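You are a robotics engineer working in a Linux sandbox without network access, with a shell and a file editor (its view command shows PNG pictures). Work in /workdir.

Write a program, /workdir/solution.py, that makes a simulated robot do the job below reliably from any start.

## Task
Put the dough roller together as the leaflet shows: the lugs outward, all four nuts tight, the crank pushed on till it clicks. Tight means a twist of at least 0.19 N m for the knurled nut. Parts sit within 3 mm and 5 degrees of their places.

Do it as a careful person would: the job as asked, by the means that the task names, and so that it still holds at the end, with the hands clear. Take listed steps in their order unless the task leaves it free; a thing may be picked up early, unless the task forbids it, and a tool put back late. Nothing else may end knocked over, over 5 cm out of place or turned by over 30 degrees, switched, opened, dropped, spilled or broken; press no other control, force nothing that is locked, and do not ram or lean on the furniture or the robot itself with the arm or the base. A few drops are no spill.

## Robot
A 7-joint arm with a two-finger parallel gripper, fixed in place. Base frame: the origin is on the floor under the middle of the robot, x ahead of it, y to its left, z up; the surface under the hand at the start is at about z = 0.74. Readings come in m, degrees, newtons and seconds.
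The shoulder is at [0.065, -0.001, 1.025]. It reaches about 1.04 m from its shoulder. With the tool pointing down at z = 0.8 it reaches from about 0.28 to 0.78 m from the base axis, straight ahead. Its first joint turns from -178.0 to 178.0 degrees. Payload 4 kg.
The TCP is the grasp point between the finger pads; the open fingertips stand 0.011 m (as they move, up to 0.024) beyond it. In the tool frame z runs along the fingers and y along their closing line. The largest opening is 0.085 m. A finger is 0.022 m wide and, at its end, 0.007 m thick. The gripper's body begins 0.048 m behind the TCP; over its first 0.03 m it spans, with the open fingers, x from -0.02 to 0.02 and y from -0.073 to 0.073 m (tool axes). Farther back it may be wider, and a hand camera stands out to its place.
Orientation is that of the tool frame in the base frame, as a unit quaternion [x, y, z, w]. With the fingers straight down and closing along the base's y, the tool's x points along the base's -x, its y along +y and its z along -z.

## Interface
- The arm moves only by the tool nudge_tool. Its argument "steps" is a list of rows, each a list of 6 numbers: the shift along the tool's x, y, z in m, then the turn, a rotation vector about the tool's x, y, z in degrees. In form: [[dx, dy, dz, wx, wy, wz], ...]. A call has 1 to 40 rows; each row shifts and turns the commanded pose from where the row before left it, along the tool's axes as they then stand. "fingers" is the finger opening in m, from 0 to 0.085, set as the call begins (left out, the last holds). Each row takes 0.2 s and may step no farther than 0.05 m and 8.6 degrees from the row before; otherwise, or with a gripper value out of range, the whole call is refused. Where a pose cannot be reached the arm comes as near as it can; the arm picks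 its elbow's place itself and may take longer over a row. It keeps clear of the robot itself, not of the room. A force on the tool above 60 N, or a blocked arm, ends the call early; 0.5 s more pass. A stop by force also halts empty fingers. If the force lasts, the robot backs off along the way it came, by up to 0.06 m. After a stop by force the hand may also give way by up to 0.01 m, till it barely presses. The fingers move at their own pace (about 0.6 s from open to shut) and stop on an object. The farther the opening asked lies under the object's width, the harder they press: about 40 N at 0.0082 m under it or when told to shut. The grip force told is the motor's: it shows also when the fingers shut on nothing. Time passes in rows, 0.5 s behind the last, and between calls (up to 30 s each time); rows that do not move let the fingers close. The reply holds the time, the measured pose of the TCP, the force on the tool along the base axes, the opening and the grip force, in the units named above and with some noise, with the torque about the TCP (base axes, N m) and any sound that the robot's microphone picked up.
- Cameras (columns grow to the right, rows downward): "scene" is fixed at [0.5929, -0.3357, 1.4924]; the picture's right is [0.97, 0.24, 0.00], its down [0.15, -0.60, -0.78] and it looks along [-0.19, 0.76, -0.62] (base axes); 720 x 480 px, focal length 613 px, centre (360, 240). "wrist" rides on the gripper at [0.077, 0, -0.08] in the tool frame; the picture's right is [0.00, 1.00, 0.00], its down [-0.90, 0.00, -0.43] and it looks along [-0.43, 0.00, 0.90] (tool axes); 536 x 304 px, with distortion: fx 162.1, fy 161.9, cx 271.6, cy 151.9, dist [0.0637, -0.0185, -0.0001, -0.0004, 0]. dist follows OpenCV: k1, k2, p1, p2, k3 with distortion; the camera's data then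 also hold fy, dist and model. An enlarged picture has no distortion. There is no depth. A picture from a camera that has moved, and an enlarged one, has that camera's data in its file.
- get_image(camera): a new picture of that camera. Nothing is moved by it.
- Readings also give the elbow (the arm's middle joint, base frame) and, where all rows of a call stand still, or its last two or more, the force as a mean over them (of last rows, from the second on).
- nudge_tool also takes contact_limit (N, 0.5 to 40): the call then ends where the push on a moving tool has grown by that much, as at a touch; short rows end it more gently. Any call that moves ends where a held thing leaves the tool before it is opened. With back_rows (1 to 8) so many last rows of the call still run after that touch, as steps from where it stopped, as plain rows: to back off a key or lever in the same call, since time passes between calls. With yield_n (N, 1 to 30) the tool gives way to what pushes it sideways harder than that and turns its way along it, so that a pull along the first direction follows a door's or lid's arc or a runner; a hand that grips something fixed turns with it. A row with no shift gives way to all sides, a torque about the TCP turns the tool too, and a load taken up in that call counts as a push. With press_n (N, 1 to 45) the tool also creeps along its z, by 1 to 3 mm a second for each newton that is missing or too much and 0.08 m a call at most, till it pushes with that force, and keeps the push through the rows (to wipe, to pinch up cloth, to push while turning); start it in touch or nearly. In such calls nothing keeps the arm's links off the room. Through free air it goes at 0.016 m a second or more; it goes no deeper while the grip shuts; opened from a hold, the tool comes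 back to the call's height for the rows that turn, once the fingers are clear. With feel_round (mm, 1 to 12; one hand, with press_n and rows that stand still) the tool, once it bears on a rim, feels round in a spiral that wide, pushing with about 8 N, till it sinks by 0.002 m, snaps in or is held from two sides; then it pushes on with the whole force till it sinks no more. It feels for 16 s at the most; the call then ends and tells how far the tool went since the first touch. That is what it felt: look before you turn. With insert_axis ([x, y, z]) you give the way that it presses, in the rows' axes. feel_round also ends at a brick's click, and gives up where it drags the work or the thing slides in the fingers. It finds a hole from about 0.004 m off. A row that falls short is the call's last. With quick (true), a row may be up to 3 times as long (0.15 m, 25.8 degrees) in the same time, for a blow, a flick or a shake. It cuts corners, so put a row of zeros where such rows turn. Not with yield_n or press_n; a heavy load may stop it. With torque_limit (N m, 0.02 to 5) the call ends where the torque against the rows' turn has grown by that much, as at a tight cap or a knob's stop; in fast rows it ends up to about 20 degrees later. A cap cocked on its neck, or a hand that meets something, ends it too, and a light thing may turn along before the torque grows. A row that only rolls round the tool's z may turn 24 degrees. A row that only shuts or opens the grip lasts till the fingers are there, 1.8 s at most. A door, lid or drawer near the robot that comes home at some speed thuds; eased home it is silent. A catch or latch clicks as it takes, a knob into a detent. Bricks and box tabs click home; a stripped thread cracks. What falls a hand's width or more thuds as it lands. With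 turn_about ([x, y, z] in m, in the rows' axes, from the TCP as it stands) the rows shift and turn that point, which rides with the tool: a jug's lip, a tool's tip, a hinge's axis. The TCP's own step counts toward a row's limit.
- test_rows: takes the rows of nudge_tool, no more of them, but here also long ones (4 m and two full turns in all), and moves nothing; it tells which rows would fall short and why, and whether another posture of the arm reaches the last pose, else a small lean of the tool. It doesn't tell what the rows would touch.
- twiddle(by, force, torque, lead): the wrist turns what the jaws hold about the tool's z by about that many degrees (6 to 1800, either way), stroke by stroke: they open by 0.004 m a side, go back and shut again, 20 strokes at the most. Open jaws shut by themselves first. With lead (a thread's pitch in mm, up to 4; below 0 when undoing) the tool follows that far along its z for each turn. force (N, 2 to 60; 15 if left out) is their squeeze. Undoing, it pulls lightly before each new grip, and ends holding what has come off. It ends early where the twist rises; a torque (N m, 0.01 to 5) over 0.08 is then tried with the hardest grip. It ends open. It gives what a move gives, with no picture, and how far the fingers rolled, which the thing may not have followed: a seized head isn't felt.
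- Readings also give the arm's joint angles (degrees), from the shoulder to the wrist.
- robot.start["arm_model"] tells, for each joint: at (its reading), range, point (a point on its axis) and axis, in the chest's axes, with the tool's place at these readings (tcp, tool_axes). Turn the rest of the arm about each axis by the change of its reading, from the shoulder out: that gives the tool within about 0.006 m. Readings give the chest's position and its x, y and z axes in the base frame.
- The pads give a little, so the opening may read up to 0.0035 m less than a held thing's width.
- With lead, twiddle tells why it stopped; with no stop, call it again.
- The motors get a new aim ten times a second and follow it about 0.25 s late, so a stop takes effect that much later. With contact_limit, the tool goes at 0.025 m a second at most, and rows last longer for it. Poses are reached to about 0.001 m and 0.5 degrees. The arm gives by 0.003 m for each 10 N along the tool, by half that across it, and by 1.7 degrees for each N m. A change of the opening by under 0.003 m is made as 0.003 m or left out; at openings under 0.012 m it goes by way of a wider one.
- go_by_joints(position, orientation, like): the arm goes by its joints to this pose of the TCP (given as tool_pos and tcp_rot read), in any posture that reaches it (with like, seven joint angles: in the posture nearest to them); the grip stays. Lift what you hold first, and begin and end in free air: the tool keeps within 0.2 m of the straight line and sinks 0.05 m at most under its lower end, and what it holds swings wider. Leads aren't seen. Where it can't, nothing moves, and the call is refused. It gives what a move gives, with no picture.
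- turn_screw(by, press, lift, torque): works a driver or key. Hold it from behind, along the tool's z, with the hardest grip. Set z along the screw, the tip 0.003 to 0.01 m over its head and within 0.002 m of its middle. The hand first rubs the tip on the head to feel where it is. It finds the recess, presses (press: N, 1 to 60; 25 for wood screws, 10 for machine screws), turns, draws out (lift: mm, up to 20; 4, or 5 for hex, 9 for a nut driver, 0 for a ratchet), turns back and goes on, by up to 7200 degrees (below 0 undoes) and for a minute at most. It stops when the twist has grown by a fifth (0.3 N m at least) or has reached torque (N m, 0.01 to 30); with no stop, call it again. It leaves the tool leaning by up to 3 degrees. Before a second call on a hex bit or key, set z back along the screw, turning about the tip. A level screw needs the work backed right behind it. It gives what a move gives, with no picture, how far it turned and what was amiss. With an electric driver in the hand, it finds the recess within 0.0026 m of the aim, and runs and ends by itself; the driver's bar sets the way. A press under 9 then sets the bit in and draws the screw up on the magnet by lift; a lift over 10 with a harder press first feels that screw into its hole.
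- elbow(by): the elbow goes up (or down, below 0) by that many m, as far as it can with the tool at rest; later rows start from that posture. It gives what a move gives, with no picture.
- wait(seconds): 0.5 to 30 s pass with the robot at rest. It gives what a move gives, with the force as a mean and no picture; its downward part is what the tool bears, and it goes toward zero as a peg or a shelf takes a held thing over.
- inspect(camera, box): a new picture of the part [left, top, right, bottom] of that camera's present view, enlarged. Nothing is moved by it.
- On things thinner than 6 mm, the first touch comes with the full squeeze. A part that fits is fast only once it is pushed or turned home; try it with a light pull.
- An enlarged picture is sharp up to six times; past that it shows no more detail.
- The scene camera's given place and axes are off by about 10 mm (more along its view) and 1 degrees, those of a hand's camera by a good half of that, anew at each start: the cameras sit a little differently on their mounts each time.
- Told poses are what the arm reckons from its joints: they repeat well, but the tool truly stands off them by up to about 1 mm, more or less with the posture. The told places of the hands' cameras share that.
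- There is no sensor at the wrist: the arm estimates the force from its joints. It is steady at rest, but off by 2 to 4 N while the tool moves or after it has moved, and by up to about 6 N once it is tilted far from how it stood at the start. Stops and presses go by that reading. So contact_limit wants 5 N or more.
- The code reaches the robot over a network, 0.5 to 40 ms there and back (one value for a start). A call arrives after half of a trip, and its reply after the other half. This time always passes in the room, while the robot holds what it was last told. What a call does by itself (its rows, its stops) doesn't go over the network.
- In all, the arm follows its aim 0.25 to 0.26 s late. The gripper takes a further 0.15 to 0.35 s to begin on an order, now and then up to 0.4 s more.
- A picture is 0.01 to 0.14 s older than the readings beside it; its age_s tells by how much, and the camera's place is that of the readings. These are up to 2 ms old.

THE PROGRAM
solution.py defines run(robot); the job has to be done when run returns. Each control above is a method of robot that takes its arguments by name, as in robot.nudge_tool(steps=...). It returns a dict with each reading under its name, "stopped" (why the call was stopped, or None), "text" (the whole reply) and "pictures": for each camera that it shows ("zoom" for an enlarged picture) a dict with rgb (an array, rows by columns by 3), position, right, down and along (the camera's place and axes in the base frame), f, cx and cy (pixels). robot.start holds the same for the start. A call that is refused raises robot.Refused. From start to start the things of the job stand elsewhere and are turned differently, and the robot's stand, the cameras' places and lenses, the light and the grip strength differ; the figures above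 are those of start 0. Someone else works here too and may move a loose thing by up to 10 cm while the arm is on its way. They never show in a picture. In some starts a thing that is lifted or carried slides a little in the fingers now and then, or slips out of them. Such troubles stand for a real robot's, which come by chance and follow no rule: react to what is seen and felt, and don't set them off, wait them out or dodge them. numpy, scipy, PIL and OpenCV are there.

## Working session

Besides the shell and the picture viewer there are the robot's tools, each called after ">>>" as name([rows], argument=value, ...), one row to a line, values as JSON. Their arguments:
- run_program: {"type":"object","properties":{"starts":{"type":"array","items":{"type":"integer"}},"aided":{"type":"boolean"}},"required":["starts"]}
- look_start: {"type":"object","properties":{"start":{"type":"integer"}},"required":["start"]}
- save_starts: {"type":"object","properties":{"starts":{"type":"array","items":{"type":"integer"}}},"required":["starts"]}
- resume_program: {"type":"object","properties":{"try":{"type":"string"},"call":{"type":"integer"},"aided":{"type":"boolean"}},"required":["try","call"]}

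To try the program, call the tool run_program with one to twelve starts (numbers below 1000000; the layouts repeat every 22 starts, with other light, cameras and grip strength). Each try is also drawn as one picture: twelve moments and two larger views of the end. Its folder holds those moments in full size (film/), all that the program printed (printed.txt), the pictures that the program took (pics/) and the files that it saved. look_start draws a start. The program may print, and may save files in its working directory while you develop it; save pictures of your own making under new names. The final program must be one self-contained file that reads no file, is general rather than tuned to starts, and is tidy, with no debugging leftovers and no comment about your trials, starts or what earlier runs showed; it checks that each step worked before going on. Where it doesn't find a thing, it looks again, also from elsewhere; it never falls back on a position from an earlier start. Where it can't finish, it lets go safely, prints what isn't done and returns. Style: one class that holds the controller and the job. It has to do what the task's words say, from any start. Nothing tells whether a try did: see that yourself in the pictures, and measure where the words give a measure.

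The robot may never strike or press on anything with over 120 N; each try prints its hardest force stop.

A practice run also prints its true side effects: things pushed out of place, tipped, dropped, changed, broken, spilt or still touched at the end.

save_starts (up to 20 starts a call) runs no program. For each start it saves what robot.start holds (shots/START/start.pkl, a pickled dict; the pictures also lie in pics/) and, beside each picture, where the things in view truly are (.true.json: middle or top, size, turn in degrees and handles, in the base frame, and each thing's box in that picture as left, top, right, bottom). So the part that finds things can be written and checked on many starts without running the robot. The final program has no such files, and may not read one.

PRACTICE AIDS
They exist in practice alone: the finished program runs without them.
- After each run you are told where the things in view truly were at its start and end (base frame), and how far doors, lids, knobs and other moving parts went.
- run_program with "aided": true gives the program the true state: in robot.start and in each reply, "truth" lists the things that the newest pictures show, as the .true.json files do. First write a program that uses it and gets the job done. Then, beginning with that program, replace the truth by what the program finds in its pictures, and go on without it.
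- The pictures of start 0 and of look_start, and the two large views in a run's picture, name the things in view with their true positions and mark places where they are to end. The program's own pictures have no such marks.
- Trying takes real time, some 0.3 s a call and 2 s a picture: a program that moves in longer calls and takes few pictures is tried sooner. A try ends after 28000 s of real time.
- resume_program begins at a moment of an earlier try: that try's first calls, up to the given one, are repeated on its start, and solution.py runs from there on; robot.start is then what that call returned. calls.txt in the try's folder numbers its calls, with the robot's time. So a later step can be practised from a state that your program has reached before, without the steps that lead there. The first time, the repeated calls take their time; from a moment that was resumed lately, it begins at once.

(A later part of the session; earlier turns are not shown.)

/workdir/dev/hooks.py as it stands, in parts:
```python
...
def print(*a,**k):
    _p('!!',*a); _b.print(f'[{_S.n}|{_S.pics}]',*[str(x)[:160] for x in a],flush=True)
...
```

```bash
cd /workdir; grep -h "sight_seated crank" runs/02[79]_*/log.txt | cut -c1-200; python - <<'E'
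from PIL import Image
import glob,re
fs=[]
for d in ['029_start2014','029_start2013','029_start2015','029_start2016','029_start2018','029_start2010']:
    fs.append(sorted(glob.glob(f'runs/{d}/o*_seated.jpg'))[-1])
ims=[Image.open(f) for f in fs]; print(fs,ims[0].size)
W=Image.new('RGB',(536*3,304*2))
for i,im in enumerate(ims): W.paste(im,((i%3)*536,(i//3)*304))
W.save('dev/m.png')
E
cat src/d_vision.py | sed -n 1,260p
```

```text
[638|154] sight_seated crank [0.7, 0.68, 0.49, 0.4, 0.36] ([0.23, 0.65, -0.18], 0.73, 'err [1.4, 0.5, -0.3] yaw -45.1 vs 46.0 tilt 90')
[734|157] sight_seated crank [0.71, 0.71, 0.47, 0.39, 0.34] ([0.24, 0.19, 0.14], 0.61, 'err [-1.1, -0.5, 1.0] yaw -90.0 vs 0.0 tilt 90')
[694|150] sight_seated crank [0.75, 0.75, 0.45, 0.37, 0.35] ([0.32, -0.02, -0.11], 0.71, 'err [-0.6, -1.6, 0.5] yaw -90.1 vs 0.0 tilt 90')
[745|173] sight_seated crank [0.64, 0.64, 0.4, 0.31, 0.3, 0.28] ([0.03, 0.09, 0.03], 0.73, 'err [-1.3, -0.2, 0.8] yaw -134.9 vs -45.0 tilt 90')
[753|171] sight_seated crank [0.56, 0.56, 0.37, 0.29, 0.3, 0.28] ([0.27, 0.29, 0.02], 0.73, 'err [0.0, -1.3, 0.5] yaw -90.2 vs 0.0 tilt 90')
[736|165] sight_seated crank [0.12, 0.11, 0.09, 0.1, 0.09] None
[785|178] sight_seated crank [0.71, 0.71, 0.46, 0.37, 0.34] ([-0.12, 0.08, 0.01], 0.75, 'err [0.8, -1.5, 0.2] yaw -45.0 vs 45.0 tilt 90')
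[688|155] sight_seated crank [0.69, 0.69, 0.41, 0.35, 0.29, 0.27] ([0.05, 0.17, -0.01], 0.67, 'err [-0.5, -1.1, -0.0] yaw -134.9 vs -45.0 tilt 90')
[644|142] sight_seated crank [0.74, 0.74, 0.47, 0.39, 0.35, 0.32] ([0.28, 0.38, -0.04], 0.68, 'err [0.1, -0.2, 0.4] yaw -89.8 vs 0.0 tilt 90')
[882|208] sight_seated crank [0.37, 0.37, 0.19, 0.18, 0.18] ([0.42, 0.39, -0.0], 0.36, 'err [-0.7, -2.6, -0.2] yaw -44.9 vs 45.0 tilt 90')
[655|150] sight_seated crank [0.38, 0.25, 0.24, 0.21, 0.18] ([-0.1, 0.76, 0.02], 0.42, 'err [0.7, -0.3, 0.3] yaw -89.9 vs 0.0 tilt 90')
[669|151] sight_seated crank [0.3, 0.63, 0.19, 0.14, 0.13] ([0.71, 0.53, -0.0], 0.72, 'err [-0.9, -0.9, 0.8] yaw -90.0 vs 0.0 tilt 90')
[775|165] sight_seated crank [0.08, 0.07, 0.06, 0.05, 0.07] None
[826|177] sight_seated crank [0.78, 0.78, 0.53, 0.48, 0.38] ([0.85, 0.58, -0.06], 0.75, 'err [-0.1, -0.6, 0.3] yaw -45.0 vs 46.0 tilt 90')
[818|183] sight_seated crank [0.26, 0.17, 0.16, 0.17, 0.13] None
[742|175] sight_seated crank [0.7, 0.7, 0.44, 0.38, 0.32] ([0.36, 0.17, -0.05], 0.71, 'err [0.2, -1.4, -0.0] yaw -90.1 vs 0.0 tilt 90')
[665|144] sight_seated crank [0.77, 0.77, 0.49, 0.41, 0.36] ([0.52, 0.79, -0.03], 0.76, 'err [0.5, -0.4, 0.5] yaw -44.8 vs 45.0 tilt 90')
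[648|133] sight_seated crank [0.68, 0.26, 0.21, 0.19, 0.19] ([0.11, 0.31, -0.0], 0.76, 'err [-1.7, 0.0, -0.5] yaw 179.9 vs -90.0 tilt 90')
['runs/029_start2014/o183_seated.jpg', 'runs/029_start2013/o177_seated.jpg', 'runs/029_start2015/o175_seated.jpg', 'runs/029_start2016/o144_seated.jpg', 'runs/029_start2018/o133_seated.jpg', 'runs/029_start2010/o208_seated.jpg'] (536, 306)


# ---------------------------------------------------------------- pictures

def make_view(picture):
    """A picture without distortion, with its camera's told pose."""
    rgb = np.asarray(picture["rgb"], np.uint8)
    f, cx, cy = picture["f"], picture["cx"] - 0.5, picture["cy"] - 0.5
    if picture.get("dist") is not None:
        lens = np.array([[f, 0, cx], [0, picture.get("fy", f), cy], [0, 0, 1]])
        ideal = np.array([[f, 0, cx], [0, f, cy], [0, 0, 1]])
        rgb = cv2.undistort(rgb, lens, np.array(picture["dist"], float), None, ideal)
    told = shift(*picture["position"])
    u, _, v = np.linalg.svd(np.column_stack([picture["right"], picture["down"], picture["along"]]))
    told[:3, :3] = u @ v
    lab = cv2.cvtColor(rgb.astype(np.float32) / 255, cv2.COLOR_RGB2Lab)
    return Record(rgb=rgb, lab=cv2.GaussianBlur(lab, (0, 0), 0.7) * np.float32([1, 1.5, 1.5]), f=f,
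                  centre=np.array([cx, cy]), size=np.array(rgb.shape[1::-1]), told=told, pose=told,
                  blockers=[], hand=None, table=None, colours=None)


def ramp(values, low, high):
    return np.clip((values - low) / (high - low), 0, 1)


def paint(view, table=None):
    """Gives each pixel its share of each of COLOURS, judged against the table's colour."""
    logs = np.log(cv2.GaussianBlur(view.rgb.astype(np.float32), (0, 0), 0.8) + 8)
    tone = np.dstack([logs[..., 0] - logs[..., 1], logs[..., 2] - logs[..., 1], logs[..., 1]])
    expected, slack = ((0.09, -0.23), 0.13) if table is None else (table[:2], 0.05)
    tan = (np.abs(tone[..., :2] - expected) < slack).all(2)
    if tan.mean() > 0.08:
        table = np.median(tone[tan], axis=0)
    view.table = np.array([0.09, -0.23, 4.9]) if table is None else table
    warm, blue, light = np.moveaxis(tone - view.table.astype(np.float32), 2, 0)
    green = ramp(-warm, 0.17, 0.35)
    red = ramp(warm, 0.35, 0.6) * ramp(blue, -0.3, -0.1)
    plain = (1 - green) * (1 - red)
    brass = ramp(-blue - 0.8 * warm, 0.15, 0.35) * plain
    grey = ramp(blue, 0.05, 0.12) * plain
    wood = ramp(warm, 0.06, 0.13) * ramp(-blue, 0.03, 0.12) * plain * (1 - brass)
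    view.colours = np.dstack([green, red, brass, grey * ramp(light, -0.8, -0.5),
                              grey * ramp(-light, 0.3, 0.55), wood])
    view.bare = (np.abs(warm) < 0.07) & (np.abs(blue) < 0.08)
    return view


def project(view, points):
    """Pixels of points given in the camera's frame."""
    return view.centre + view.f * points[..., :2] / np.maximum(points[..., 2:], 0.005)


def cast(view, pixels, height):
    """Where the rays through these pixels meet the level plane at that height."""
    pixels = np.asarray(pixels, float)
    rays = np.concatenate([(pixels - view.centre) / view.f, np.ones(pixels.shape[:-1] + (1,))], -1)
    rays = rays @ view.pose[:3, :3].T
    return view.pose[:3, 3] + rays * (height - view.pose[2, 3]) / np.minimum(rays[..., 2:], -1e-3)


def visible_edges(shape, pose, view, most=400, border=3, blocked=True):
    """The shape's edge points that show in the view, with their pixels and edge normals."""
    relative = inverse(view.pose) @ pose
    eye = inverse(relative)[:3, 3]
    sight = eye - shape.points
    sight /= np.linalg.norm(sight, axis=1, keepdims=True)
    left, right = (shape.left * sight).sum(1), (shape.right * sight).sum(1)
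    outline = (left > 0) != (right > 0)
    seen = carry(relative, shape.points)
    pixels = project(view, seen)
    along = project(view, seen + shape.tangents @ relative[:3, :3].T * 1e-4) - pixels
    length = np.linalg.norm(along, axis=1) * 1e4
    keep = outline | (shape.sharp & (np.minimum(left, right) > 0.12))
    keep &= (seen[:, 2] > 0.02) & (pixels > border).all(1) & (pixels < view.size - 1 - border).all(1)
    keep &= length * seen[:, 2] > 0.25 * view.f
    index = np.flatnonzero(keep)
    if len(index):
        run = np.cumsum(length[index] * shape.lengths[index])
        index = index[np.unique((run / max(2.0, run[-1] / (1.5 * most))).astype(int), return_index=True)[1]]
        index = index[~hidden(shape, shape.points[index], eye)]
    camera = view.pose[:3, 3]
    ray = carry(pose, shape.middle) - camera
    for other, place in view.blockers if blocked else ():
        aside = carry(place, other.middle) - camera
        aside -= ray * np.clip(aside @ ray / (ray @ ray), 0, 1)
        if len(index) and np.linalg.norm(aside) < shape.radius + other.radius:
            back = inverse(place)
            index = index[~hidden(other, carry(back @ pose, shape.points[index]), carry(back, camera))]
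    normals = along[index, ::-1] * (1, -1) * 1e4 / length[index, None]
    outward = (shape.left[index] + shape.right[index]) @ relative[:3, :3].T
    normals[((project(view, seen[index] + outward * 1e-4) - pixels[index]) * normals).sum(1) < 0] *= -1
    return Record(points=shape.points[index], pixels=pixels[index], normals=normals,
                  outline=outline[index], scale=view.f / seen[index, 2], index=index)


def sample(image, pixels):
    return cv2.remap(image, pixels.astype(np.float32), None, cv2.INTER_LINEAR, borderMode=cv2.BORDER_REPLICATE)


def edge_peaks(view, edges, reach, count=3):
    """The strongest colour steps along each edge normal: offsets in pixels, and strengths."""
    steps = np.arange(-reach - 2, reach + 3)
    line = edges.pixels[:, None] + steps[None, :, None] * edges.normals[:, None]
    side = (edges.normals[:, ::-1] * (1.2, -1.2))[:, None]
    colours = sum(sample(view.lab, line + k * side) for k in (-1, 0, 1)) / 3
    slope = np.linalg.norm(colours[:, 2:] - colours[:, :-2], axis=2)
    before, at, after = slope[:, :-2], slope[:, 1:-1], slope[:, 2:]
    peaks = np.where((at >= before) & (at > after), at, 0.0)
    offsets = steps[2:-2] + 0.5 * (before - after) / np.minimum(before - 2 * at + after, -1e-6)
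    best = np.argsort(-peaks, axis=1)[:, :count]
    return np.take_along_axis(offsets, best, 1), np.take_along_axis(peaks, best, 1)


def fit_edges(shape, views, place, spread, reaches, start=None, most=400):
    """Finds the numbers x for which the shape's edges meet those of the pictures.

    place(x, view) gives the poses of the shape and of the camera; spread is how far each number is
    expected to lie from zero; reaches are the search widths of the rounds. Also gives the share of
    the edge points that found an edge, and the count of edge points.
    """
    spread = np.asarray(spread, float)
    x = np.zeros(len(spread)) if start is None else np.array(start, float)

    def across(numbers, view, edges):
        pose, camera = place(numbers, view)
        pixels = project(view, carry(inverse(camera) @ pose, edges.points))
        return ((pixels - edges.pixels) * edges.normals).sum(1)

    share, total = 0.0, 0
    for reach in reaches:
        matches = []
        for view in views:
            pose, view.pose = place(x, view)
            edges = visible_edges(shape, pose, view, most)
            if len(edges.points) >= 6:
                pixels = int(np.clip(np.ceil(reach * np.median(edges.scale)), 2, 45))
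                matches.append((view, edges, pixels, *edge_peaks(view, edges, pixels)))
        if not matches:
            return x, 0.0, 0
        slopes = [np.column_stack([across(x + step, view, edges) for step in np.diag(spread * 1e-3)]) * 1e3
                  for view, edges, *_ in matches]
        move = np.zeros(len(x))
        for narrowing in (0.7, 0.5, 0.35, 0.25):
            normal, pull, met = np.eye(len(x)), -(x / spread + move), []
            for (view, edges, pixels, offsets, strengths), slope in zip(matches, slopes):
                misses = offsets - (slope @ move)[:, None]
                trust = strengths ** 2 / (strengths ** 2 + 36)
                weights = trust / (1 + (misses / max(0.7, pixels * narrowing)) ** 2) ** 2
                pick = np.arange(len(misses)), (weights * np.sqrt(strengths)).argmax(1)
                weight = weights[pick] * np.where(edges.outline, 1.0, 0.5)
                normal += slope.T @ (slope * weight[:, None])
                pull += slope.T @ (weight * misses[pick])
                near = np.abs(misses) < np.maximum(1.2, 0.35 * MM * edges.scale)[:, None]
                met.append((trust * near).max(1))
            move += np.linalg.solve(normal, pull)
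        x = x + move * spread
        met = np.concatenate(met)
        share, total = met.mean(), len(met)
    for view in views:
        view.pose = place(x, view)[1]
    return x, share, total


def colour_match(shape, pose, view):
    """How well the shape's outline has its own colour inside and another outside (0 to 1)."""
    edges = visible_edges(shape, pose, view, 200)
    if edges.outline.sum() < 6:
        return 0.0
    step = (np.maximum(1.5, shape.inset * edges.scale)[:, None] * edges.normals)[edges.outline]
    own = shape.colours[edges.index][edges.outline]
    inside, outside = (view.colours[(*np.clip(edges.pixels[edges.outline] + way * step, 0, view.size - 1)
                                     .round().astype(int).T[::-1], own)] for way in (-1, 1))
    return float(np.mean(inside * (1 - 0.7 * outside)))


def slide_templates(shape, view, poses, radius, grain):
    """Slides the shape, in each of these poses, over the picture; gives (score, pose) best first."""
    depth = carry(inverse(view.pose) @ poses[0], shape.middle)[2]
    if depth < 0.03:
        return []
    zoom = min(1.0, depth / view.f / grain)
    lab = cv2.resize(view.lab, None, fx=zoom, fy=zoom, interpolation=cv2.INTER_AREA)
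    colours = [cv2.resize(layer, lab.shape[1::-1], interpolation=cv2.INTER_AREA) for layer in cv2.split(view.colours)]
    dx, dy = (cv2.Sobel(lab, cv2.CV_32F, *order, scale=0.25) for order in ((1, 0), (0, 1)))
    maps = []
    for angle in np.arange(8) * np.pi / 8:
        along = np.linalg.norm(dx * np.cos(angle) + dy * np.sin(angle), axis=2)
        beside = np.linalg.norm(dy * np.cos(angle) - dx * np.sin(angle), axis=2)
        step = np.maximum(along - beside, 0)
        maps.append(cv2.GaussianBlur(step / (step + 8), (0, 0), 0.8))
    reach = int(np.ceil(radius * view.f * zoom / depth))
    maps = np.pad(np.array(maps + colours).astype(np.float32),
                  ((0, 0), (reach + 4,) * 2, (reach + 4,) * 2))
    windows = np.lib.stride_tricks.sliding_window_view(maps, (2 * reach + 1,) * 2, axis=(1, 2))

    def total(layers, pixels):
        columns, rows = (pixels + 4).round().astype(int).T
        return windows[layers, rows, columns].sum(0)

    found = []
    for pose in poses:
        edges = visible_edges(shape, pose, view, 90)
        rim_points = edges.outline
        if rim_points.sum() < 10:
            continue
        pixels = (edges.pixels + 0.5) * zoom - 0.5
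        ways = np.round(np.arctan2(edges.normals[:, 1], edges.normals[:, 0]) * 8 / np.pi).astype(int) % 8
        own, step = 8 + shape.colours[edges.index][rim_points], 1.5 * edges.normals[rim_points]
        score = total(ways, pixels) / (len(ways) + 10) + 0.6 * (
            total(own, pixels[rim_points] - step) - 0.7 * total(own, pixels[rim_points] + step)) / (len(own) + 10)
        row, column = np.unravel_index(score.argmax(), score.shape)
        middle = carry(pose, shape.middle)
        pixel = project(view, carry(inverse(view.pose), middle)) + (np.array([column, row]) - reach) / zoom
        found.append((score.max(), shift(*cast(view, pixel, middle[2]) - middle) @ pose))
    return sorted(found, key=lambda entry: -entry[0])


def fit_lying(shape, pose, views, reaches, askew=False):
    """Fits a shape that lies level, or else askew; gives its pose and a mark from 0 to 1."""
    middle = shift(*carry(pose, shape.middle))
    lift, tip = (0.004, 0.08) if askew else (0.0005, 1e-5)

    def place(x, view):
        return middle @ twist(x) @ inverse(middle) @ pose, view.pose

    x, share, count = fit_edges(shape, views, place, [0.005, 0.005, lift, tip, tip, 0.1], reaches)
    pose = place(x, views[0])[0]
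    colour = np.mean([colour_match(shape, pose, view) for view in views])
    return pose, float(np.sqrt(share * colour) * count / (count + 10))


def look_alike(kind):
    """The turn, end for end or upside down, after which a part looks much the same."""
    return turn("z", 180) if kind in ROLLERS else shift(z=2 * shape_of(kind).middle[2]) @ turn("x", 180)


def right_way_round(kind, pose, views, askew=False):
    """The pose, or its look-alike if that fits the pictures clearly better; a part with like sides, face up."""
    if kind in ("spacer", "bridge"):
        return pose if pose[2, 2] >= 0 else pose @ look_alike(kind)
    if kind in ("nut", "crank"):
        return pose
    (_, mark), (other, other_mark) = (fit_lying(shape_of(kind), guess, views, np.array([3, 2, 1, 0.6]) * MM, askew)
                                      for guess in (pose, pose @ look_alike(kind)))
    return other if other_mark > mark + 0.05 else pose


def best_depth(shape, pose, views):
    """Moves a pose along the first picture's line of sight till the shape has its colours in the others."""
    ray = unit(carry(pose, shape.middle) - views[0].pose[:3, 3])
    steps = np.arange(-0.04, 0.041, 0.002)
    points = carry(pose, shape.points) + steps[:, None, None] * ray
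    scores = -abs(steps)
    for view in views[1:]:
        pixels = project(view, carry(inverse(view.pose), points))
        columns, rows = np.clip(pixels, 0, view.size - 1).round().astype(int).T
        scores += view.colours[rows, columns, shape.colours[:, None]].mean(0)
    return shift(*ray * steps[np.convolve(scores, np.ones(3), "same").argmax()]) @ pose
```

View /workdir/dev/m.png

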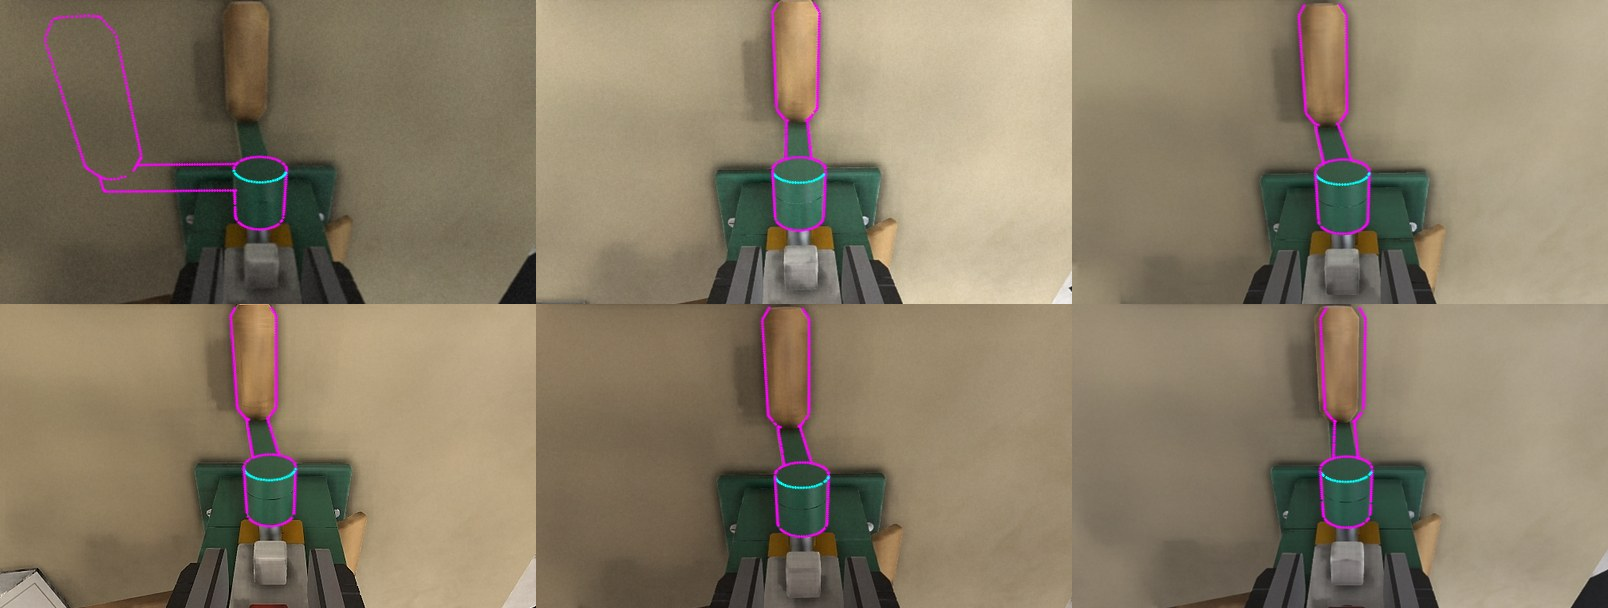

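```bash
cd /workdir && wc -l src/*.py && cat build.sh
```

```text
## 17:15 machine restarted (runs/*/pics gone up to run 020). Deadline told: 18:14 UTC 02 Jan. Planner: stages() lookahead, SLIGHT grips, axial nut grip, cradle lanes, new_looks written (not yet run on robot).
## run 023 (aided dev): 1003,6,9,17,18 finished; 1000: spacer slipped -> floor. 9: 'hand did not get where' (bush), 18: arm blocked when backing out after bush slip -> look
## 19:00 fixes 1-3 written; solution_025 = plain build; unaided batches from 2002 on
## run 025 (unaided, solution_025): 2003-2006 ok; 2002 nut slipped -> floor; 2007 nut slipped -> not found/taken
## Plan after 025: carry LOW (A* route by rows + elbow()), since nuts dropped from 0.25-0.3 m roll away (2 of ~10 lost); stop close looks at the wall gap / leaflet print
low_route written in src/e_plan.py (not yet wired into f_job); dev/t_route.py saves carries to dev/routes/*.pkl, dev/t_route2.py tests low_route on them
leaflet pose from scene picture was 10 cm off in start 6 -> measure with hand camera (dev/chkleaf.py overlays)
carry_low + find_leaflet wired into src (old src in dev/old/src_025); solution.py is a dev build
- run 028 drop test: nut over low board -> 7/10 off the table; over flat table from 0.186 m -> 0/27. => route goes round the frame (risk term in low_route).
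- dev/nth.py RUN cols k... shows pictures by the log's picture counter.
    21 src/a_head.py
   198 src/b_geom.py
   129 src/c_models.py
   370 src/d_vision.py
   312 src/e_plan.py
   983 src/f_job.py
  2013 total
#!/bin/bash
# ./build.sh            -> the final program;  ./build.sh dev [python statements] -> with tracing hooks
cd /workdir
cat src/*.py > solution.py
if [ "$1" = dev ]; then cat dev/hooks.py >> solution.py; printf 'VERBOSE=False\nOVERLAYS=1\n%s\n' "$2" >> solution.py; fi
python3 -m py_compile solution.py && wc -l solution.py
```

```bash
cd /workdir && cat src/e_plan.py
```

```text
# ---------------------------------------------------------------- the arm

def measure_arm(start):
    """The arm's shoulder, its three lengths, and its joint limits less a margin."""
    model = start["arm_model"]
    points = np.array(model["point"] + [model["tcp"]]) + start["chest position"]
    upper, fore, hand = np.linalg.norm(np.diff(points[1::2], axis=0), axis=1)
    limits = np.array(model["range"]) + np.array([8, 6, 6, 6, 6, 5, 12])[:, None] * (1, -1)
    return Record(shoulder=np.r_[points[0, :2], points[1, 2]], upper=upper, fore=fore, hand=hand, limits=limits)


def posture(arm, tool):
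    """The joint angles that reach a tool pose with the elbow up, or None."""
    way = tool[:3, 3] - arm.hand * tool[:3, 2] - arm.shoulder
    span = np.linalg.norm(way)
    cosine = (span ** 2 - arm.upper ** 2 - arm.fore ** 2) / (2 * arm.upper * arm.fore)
    if abs(cosine) >= 1 or np.hypot(*way[:2]) < 0.19:
        return None
    bend = np.arccos(cosine)
    pitch = np.arccos(way[2] / span) - np.arctan2(arm.fore * np.sin(bend), arm.upper + arm.fore * cosine)
    swing, pitch, bend = heading(way), np.degrees(pitch), np.degrees(bend)
    rest = (turn("z", swing) @ turn("y", pitch + bend))[:3, :3].T @ tool[:3, :3]
    side, fold, roll = heading(rest[:, 2]), angle_between(rest[:, 2], UP), heading(rest[2] * (1, -1, 0))
    if abs(side) > 90:
        side, fold, roll = side + 180, -fold, roll + 180
    joints = wrap(np.array([swing, pitch, 0, bend, -side, fold, -roll]))
    return joints if ((joints > arm.limits[:, 0]) & (joints < arm.limits[:, 1])).all() else None


def tool_at(arm, joints):
    """The tool pose at these joint angles."""
    pose = shift(*arm.shoulder)
    for (twist_by, fold_by), length in zip(np.reshape(joints[:6], (3, 2)) * [(1, 1), (-1, 1), (-1, 1)],
                                           (arm.upper, arm.fore, arm.hand)):
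        pose = pose @ turn("z", twist_by) @ turn("y", fold_by) @ shift(z=length)
    return pose @ turn("z", 180 - joints[6])


def strain(arm, tool, turning=False):
    """How awkward a tool pose is for the arm, where the wrist may have to turn a nut; infinite out of reach."""
    joints = posture(arm, tool)
    if joints is None:
        return np.inf
    roll = 0.1 * abs(joints[6] - 80) if turning else 0.03 * abs(joints[6])
    return (0.15 * angle_between(tool[:3, 2], -UP) + roll + 0.6 * max(0, 35 - joints[3])
            + 0.4 * max(0, 20 - abs(joints[5])))


def link_points(arm, tool, joints):
    """Points along the middle of the wrist and the forearm."""
    wrist = tool[:3, 3] - arm.hand * tool[:3, 2]
    elbow = arm.shoulder + arm.upper * (turn("z", joints[0]) @ turn("y", joints[1]))[:3, 2]
    return np.vstack([wrist + 0.03 * tool[:3, 2], np.linspace(wrist, elbow, 10)])


def way_up(arm, tool, legs, top):
    """Tool poses along these legs and then up to the height top, keeping within reach; or None."""
    poses = [tool]
    for leg in legs:
        poses.append(shift(*leg) @ poses[-1])
    if any(posture(arm, pose) is None for pose in poses):
        return None
    while poses[-1][2, 3] < top - MM:
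        raised = shift(z=min(0.03, top - poses[-1][2, 3])) @ poses[-1]
        outward = unit((raised[:3, 3] - arm.hand * raised[:3, 2] - arm.shoulder) * (1, 1, 0))
        for step in np.r_[0:-0.05:-0.004, 0.004:0.03:0.004]:
            joints = posture(arm, shift(*outward * step) @ raised)
            if joints is not None and joints[3] > 20:
                break
        else:
            return None
        poses.append(shift(*outward * step) @ raised)
    return poses


def room_along(arm, poses, bodies, obstacles, enough):
    """The least distance of the forearm and of bodies that ride on the tool from the obstacles."""
    least = enough
    for a, b in zip(poses[:1] + poses, poses):
        for tool, (shape, pose) in product(between(a, b, 0.008), bodies):
            least = clearance(shape, tool @ pose, obstacles, least)
            if least <= 0:
                return least
    for tool in poses:
        points = link_points(arm, tool, posture(arm, tool))
        for shape, pose in obstacles:
            if shape.radius > 0.15:
                least = min(least, distances(shape, carry(inverse(pose), points)).min() - 0.05)
    return least


def wriggle(arm, part, grip, obstacles):
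    """Short legs along the roomiest way by which the hand, with or without a part, gets up out of a tight place."""
    tool, hand = part.pose @ grip.pose, hand_shape(round(grip.width + 6))
    across = unit(tool[:3, 1] * (1, 1, 0))
    steps = np.array([0.009 * across, 0.009 * np.cross(UP, across), 0.006 * UP])
    heap, seen = [(-6, 0, [(0, 0, 0)])], set()
    while heap and len(seen) < 3000:
        worst, _, cells = heappop(heap)
        if cells[-1][2] >= 24:
            return list(np.diff(cells, axis=0) @ steps)
        for move in product((0, -1, 1), (0, -1, 1), (1, 0)):
            cell = tuple(np.add(cells[-1], move))
            if cell[2] and cell not in seen:
                seen.add(cell)
                moved = shift(*cell @ steps)
                joints = posture(arm, moved @ tool)
                if (joints is not None and joints[3] > 15
                        and clearance(hand, moved @ tool, [(part.shape, part.pose)], MM) > 0.5 * MM):
                    room = int(min(clearance(hand, moved @ tool, obstacles, 6.5 * MM),
                                   clearance(part.shape, moved @ part.pose, obstacles, 6.5 * MM) + MM) / MM)
                    if room >= 2:
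                        heappush(heap, (max(worst, -room), -cell[2], cells + [cell]))
    return None


def peril(frame, borders, point):
    """How easily a part that fell at this point would get off the table: from outside the borders (lines, as of
    a convex hull) within which the table is known to be, or by way of the frame's sloping boards."""
    x, y, _ = carry(inverse(frame), point)
    boards = (8 * (-0.11 < y < 0.15) + 16 * (-0.11 < y < -0.035)) * np.clip((0.135 - abs(x)) / 0.045, 0, 1)
    return boards + 100 * max(0, (borders @ np.r_[point[:2], 1]).max())


def low_route(arm, start, end, bodies, obstacles, floor, risk):
    """Tool poses, a row apart, by which a load gets from start to end as low as there is room for; or None.

    It keeps over the height floor, and shuns points for which risk gives a cost. The search goes back from
    the end in steps ahead, aside and up; the hand turns as it goes ahead.
    """
    first, last = posture(arm, start), posture(arm, end)
    if first is None or min(first[5], last[5]) < 8:
        return None
    ahead = (end - start)[:3, 3] * (1, 1, 0)
    count = int(1 + max(np.linalg.norm(ahead) / STRIDE, np.abs(last - first).max() / 20))
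    steps = np.array([ahead / count, STRIDE * turn("z", heading(ahead))[:3, 1], STRIDE * UP])

    def height(tool):
        return min(lowest(shape, tool @ pose) for shape, pose in bodies) - floor

    origin, goal = ((k, 0, max(0, round(height(tool) / STRIDE))) for k, tool in ((0, start), (count, end)))

    @lru_cache(None)
    def node(cell):
        tool = start if cell == origin else end
        if cell not in (origin, goal):
            tool = tool_at(arm, first + (last - first) * np.clip(cell[0] / count, 0, 1))
            tool[:3, 3] = start[:3, 3] + cell @ steps
            tool[2, 3] += cell[2] * STRIDE - height(tool)
        joints = posture(arm, tool)
        if joints is None or joints[3] < min(20, first[3] - 4) or joints[5] < 8:
            return None
        room = room_along(arm, [tool], bodies, obstacles, BERTH)
        enough = MM if cell[:2] in (origin[:2], goal[:2]) else BERTH
        return Record(tool=tool, joints=joints, room=room) if room >= enough else None

    def passable(a, b):
        room = max(min(a.room, b.room, 0.8 * BERTH) - MM, 0.5 * MM)
        return (np.abs(a.joints - b.joints).max() < 40
                and room_along(arm, [a.tool, b.tool], bodies, obstacles, room) >= room)

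    def cost(a, b, more=0):
        return np.linalg.norm(np.subtract(b, a) @ steps) * (1 + (a[2] + b[2]) / 2 + more)

    heap, done = [(0, 0, [goal])], set()
    while heap and len(done) < 1500 and node(origin):
        _, spent, cells = heappop(heap)
        here = cells[0]
        if here in done or not node(here) or cells[1:] and not passable(node(here), node(cells[1])):
            continue
        if here == origin:
            route = [node(cell) for cell in cells]
            return [tool for a, b in zip(route, route[1:])
                    for tool in between(a.tool, b.tool, 0.02 if min(a.room, b.room) > 0.6 * BERTH else 0.006)]
        done.add(here)
        for move in product((-1, 0, 1), repeat=3):
            cell = tuple(map(int, np.add(here, move)))
            if cell not in done and cell[2] >= 0:
                total = spent + cost(here, cell, risk(start[:3, 3] + np.add(here, cell) / 2 @ steps))
                under = (*cell[:2], origin[2])
                heappush(heap, (total + 1.2 * (cost(cell, under) + cost(under, origin)), total, [cell] + cells))
    return None


# ---------------------------------------------------------------- grips, seats and rests

def grip_lines(kind):
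    """Where a part can be pinched: (middle and closing line as a pose's origin and y, width in mm,
    how far the fingertips go past the middle in mm, cost, whether the part can be fitted so)."""
    def at(x, y, z):
        return shift(x * MM, y * MM, z * MM)

    along_x, along_z = turn("z", 90), turn("x", 90)
    if kind in BLOCKS:
        height, lug_low, lug_high = BLOCKS[kind]
        lug = (lug_low + lug_high) / 2
        return [(at(8.9, 0, lug) @ along_x, 44.2, 6, 0, True), (at(27.2, 0, lug), 14.9, 4.5, 14, True),
                (at(31, 0, lug), 14.9, 4.5, 30, True),
                (at(0, 0, height / 2), 36, 6, 8, False), (at(0, 0, height / 2) @ along_z, height, 6, 8, False)]
    if kind in ROLLERS:
        return [(at(-2, 0, 0) @ turn("x", spin), 44, 6.5, 0, True) for spin in np.arange(0, 180, 5.625)]
    if kind == "nut":
        return [(at(0, 0, 10.4) @ turn("z", spin), 26.2, 4.3, 0, True) for spin in range(0, 180, 15)] + [
            (at(0, 0, 8) @ along_z, 16, 3, 8, False)]
    if kind == "bridge":
        return [(at(0, y, 6) @ along_x, 22, 1.5, abs(y) / 6, abs(y) < 30) for y in (0, -24, 24, -36, 36)] + [
            (at(0, 0, 6) @ along_z, 12, 4.5, 0, False)]
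    return [(at(21.6, 33, 0) @ along_x, 8.1, 8, 3, False), (at(21.6, 33, 0) @ along_z, 12.4, 7, 3, False)] + [
        (at(*middle, 0) @ turn("x", spin), 24.1, 8, cost, cost < 5 and spin == 0)
        for middle, cost in (((4.5, 0), 0), ((1.5, 0), 2), ((45, 65.8), 10)) for spin in range(0, 180, 30)]


def rise_for(width, tool, table):
    """How far the tool has to rise to keep the fingertips off the table, shut on this width or just off it;
    infinite if that is too far, or the tool too flat."""
    if tool[2, 2] > -0.2:
        return np.inf
    rise = table + 2 * MM - min(lowest(hand_shape(round(width + slack)), tool) for slack in (0, 6))
    return np.inf if rise > 9 * MM else max(0, rise)


def loose_lines(kind, pose):
    """Level lines across a small part however it lies, in the form of grip_lines; it turns as the fingers close."""
    shape, lines = shape_of(kind), []
    for yaw in range(0, 180, 10):
        line = inverse(pose) @ shift(*carry(pose, shape.middle)) @ turn("z", yaw)
        across = carry(inverse(line), shape.vertices)[:, 1]
        if np.ptp(across) < 62 * MM:
            lines.append((line @ shift(y=(across.min() + across.max()) / 2), np.ptp(across) / MM, 4, 25, None))
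    return lines


def grips_for(kind, pose, table, askew=False, anyhow=False):
    """The grips on a lying part that keep the fingertips off the table; pose is the tool's in the part.

    anyhow adds loose and shallow ones, and some off the pads' middle; least is the narrowest hold they may end in.
    """
    found, shape = [], shape_of(kind)
    lines = grip_lines(kind) + (loose_lines(kind, pose) if anyhow else [])
    thinnest = min(line[1] for line in lines)
    for (line, width, beyond, cost, fits), flip, pitch in product(lines, (0, 180), range(0, 360, 5)):
        aimed = pose @ line @ turn("x", flip) @ turn("y", pitch)
        slant = 0 if kind in ROLLERS else abs(aimed[2, 1])
        if aimed[2, 2] > -0.42 or slant > (0.75 if askew else 0.2):
            continue
        up = unit(UP - aimed[2, 1] * aimed[:3, 1])
        for aside, less in product((0, -7, 7), (0, 3)) if anyhow else [(0, 0)]:
            tool = aimed @ shift(aside * MM, 0, (beyond - less - 11 - finger_rise(width)) * MM)
            rise = rise_for(width, tool, table) / up[2]
            if rise > (9 - less) * MM:
                continue
            held = inverse(pose) @ shift(*up * rise) @ tool
            skew = angle_between(held[:3, 2], -UP) if kind == "nut" else 0
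            unseen = max(0, -carry(inverse(held), shape.middle)[0])
            found.append(Record(pose=held, width=width, least=thinnest if fits is None else width,
                                cost=cost + 30 * slant + abs(aside) + 2 * less + (rise + 0.8 * unseen) / MM,
                                fits=fits and skew < 11, skew=skew))
    return found


def seats_for(kind):
    """For each part of a kind its seat in the frame, and its way in (backward from the seat, in mm)."""
    sides = [shift(-CHEEK * MM) @ turn("z", 180), shift(CHEEK * MM)]
    if kind == "nut":
        return [(side @ shift(0, y * MM, 0.168), (0, 0, 18)) for side in sides for y in (-STUD, STUD)]
    if kind == "crank":
        return [(shift((SHAFT_END - BORE) * MM, 0, 0.090), (BORE + 4, 0, 0))]
    height, entry = {"bush": (70, 90), "driving roller": (90, 78), "spacer": (90, 70), "idle roller": (136, 32),
                     "pressure block": (136, 27), "bridge": (POST_TOP, 30)}[kind]
    return [(side @ shift(z=height * MM), (0, 0, entry)) for side in ([np.eye(4)] if kind in ROLLERS else sides)]


def twins(kind):
    """The turns of a part in its seat that come to the same."""
    axis, step = {"nut": ("z", 15), "bridge": ("z", 180), "crank": ("x", 10), "driving roller": ("x", 22.5),
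                  "idle roller": ("x", 22.5)}.get(kind, ("z", 360))
    return [turn(axis, angle) for angle in np.arange(0, 360, step)]


def grounded(shape, pose):
    """The pose, turned like this one, in which a shape stands on the origin."""
    return shift(*-carry(pose, shape.middle)[:2], -lowest(shape, pose)) @ pose


def rests(kind):
    """The ways in which a part can lie on the table, the upright one first."""
    if kind in BLOCKS:
        turns = [np.eye(4), turn("x", 90), turn("x", -90), turn("y", -90), turn("x", 180)]
    elif kind in ROLLERS:
        turns = [turn("y", 1.3)]
    else:
        turns = [turn("x", angle) for angle in {"nut": (0, 90, 180), "bridge": (0, 90), "crank": (0, 180)}[kind]]
    return [grounded(shape_of(kind), pose) for pose in turns]


def lying_poses(kind, spot, table, level):
    """Poses in which a part may lie at a spot: upright, in its other rests, or askew on something."""
    shape = shape_of(kind)
    lying = [shift(z=CRADLE_AXIS * MM)] * (kind in ROLLERS) + rests(kind)
    yaws = range(0, 360, 4 if kind in ROLLERS else 9)
    poses = [shift(*spot[:2], table) @ turn("z", yaw) @ rest for rest in lying[:1 if level else None]
             for yaw in ([0] if kind == "nut" and abs(rest[2, 2]) > 0.9 else yaws)]
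    if level:
        return poses
    if kind in ROLLERS:
        turns = [turn("z", yaw) @ turn("y", tilt) for yaw in yaws for tilt in (-24, -12, 0, 12, 24)]
    else:
        vectors = Rotation.random(400 if kind == "nut" else 3000, 0).as_rotvec()
        turns = [twist(np.r_[0, 0, 0, vector]) for vector in vectors]
    return poses + [shift(*spot) @ turned @ shift(*-shape.middle) for turned in turns]
```

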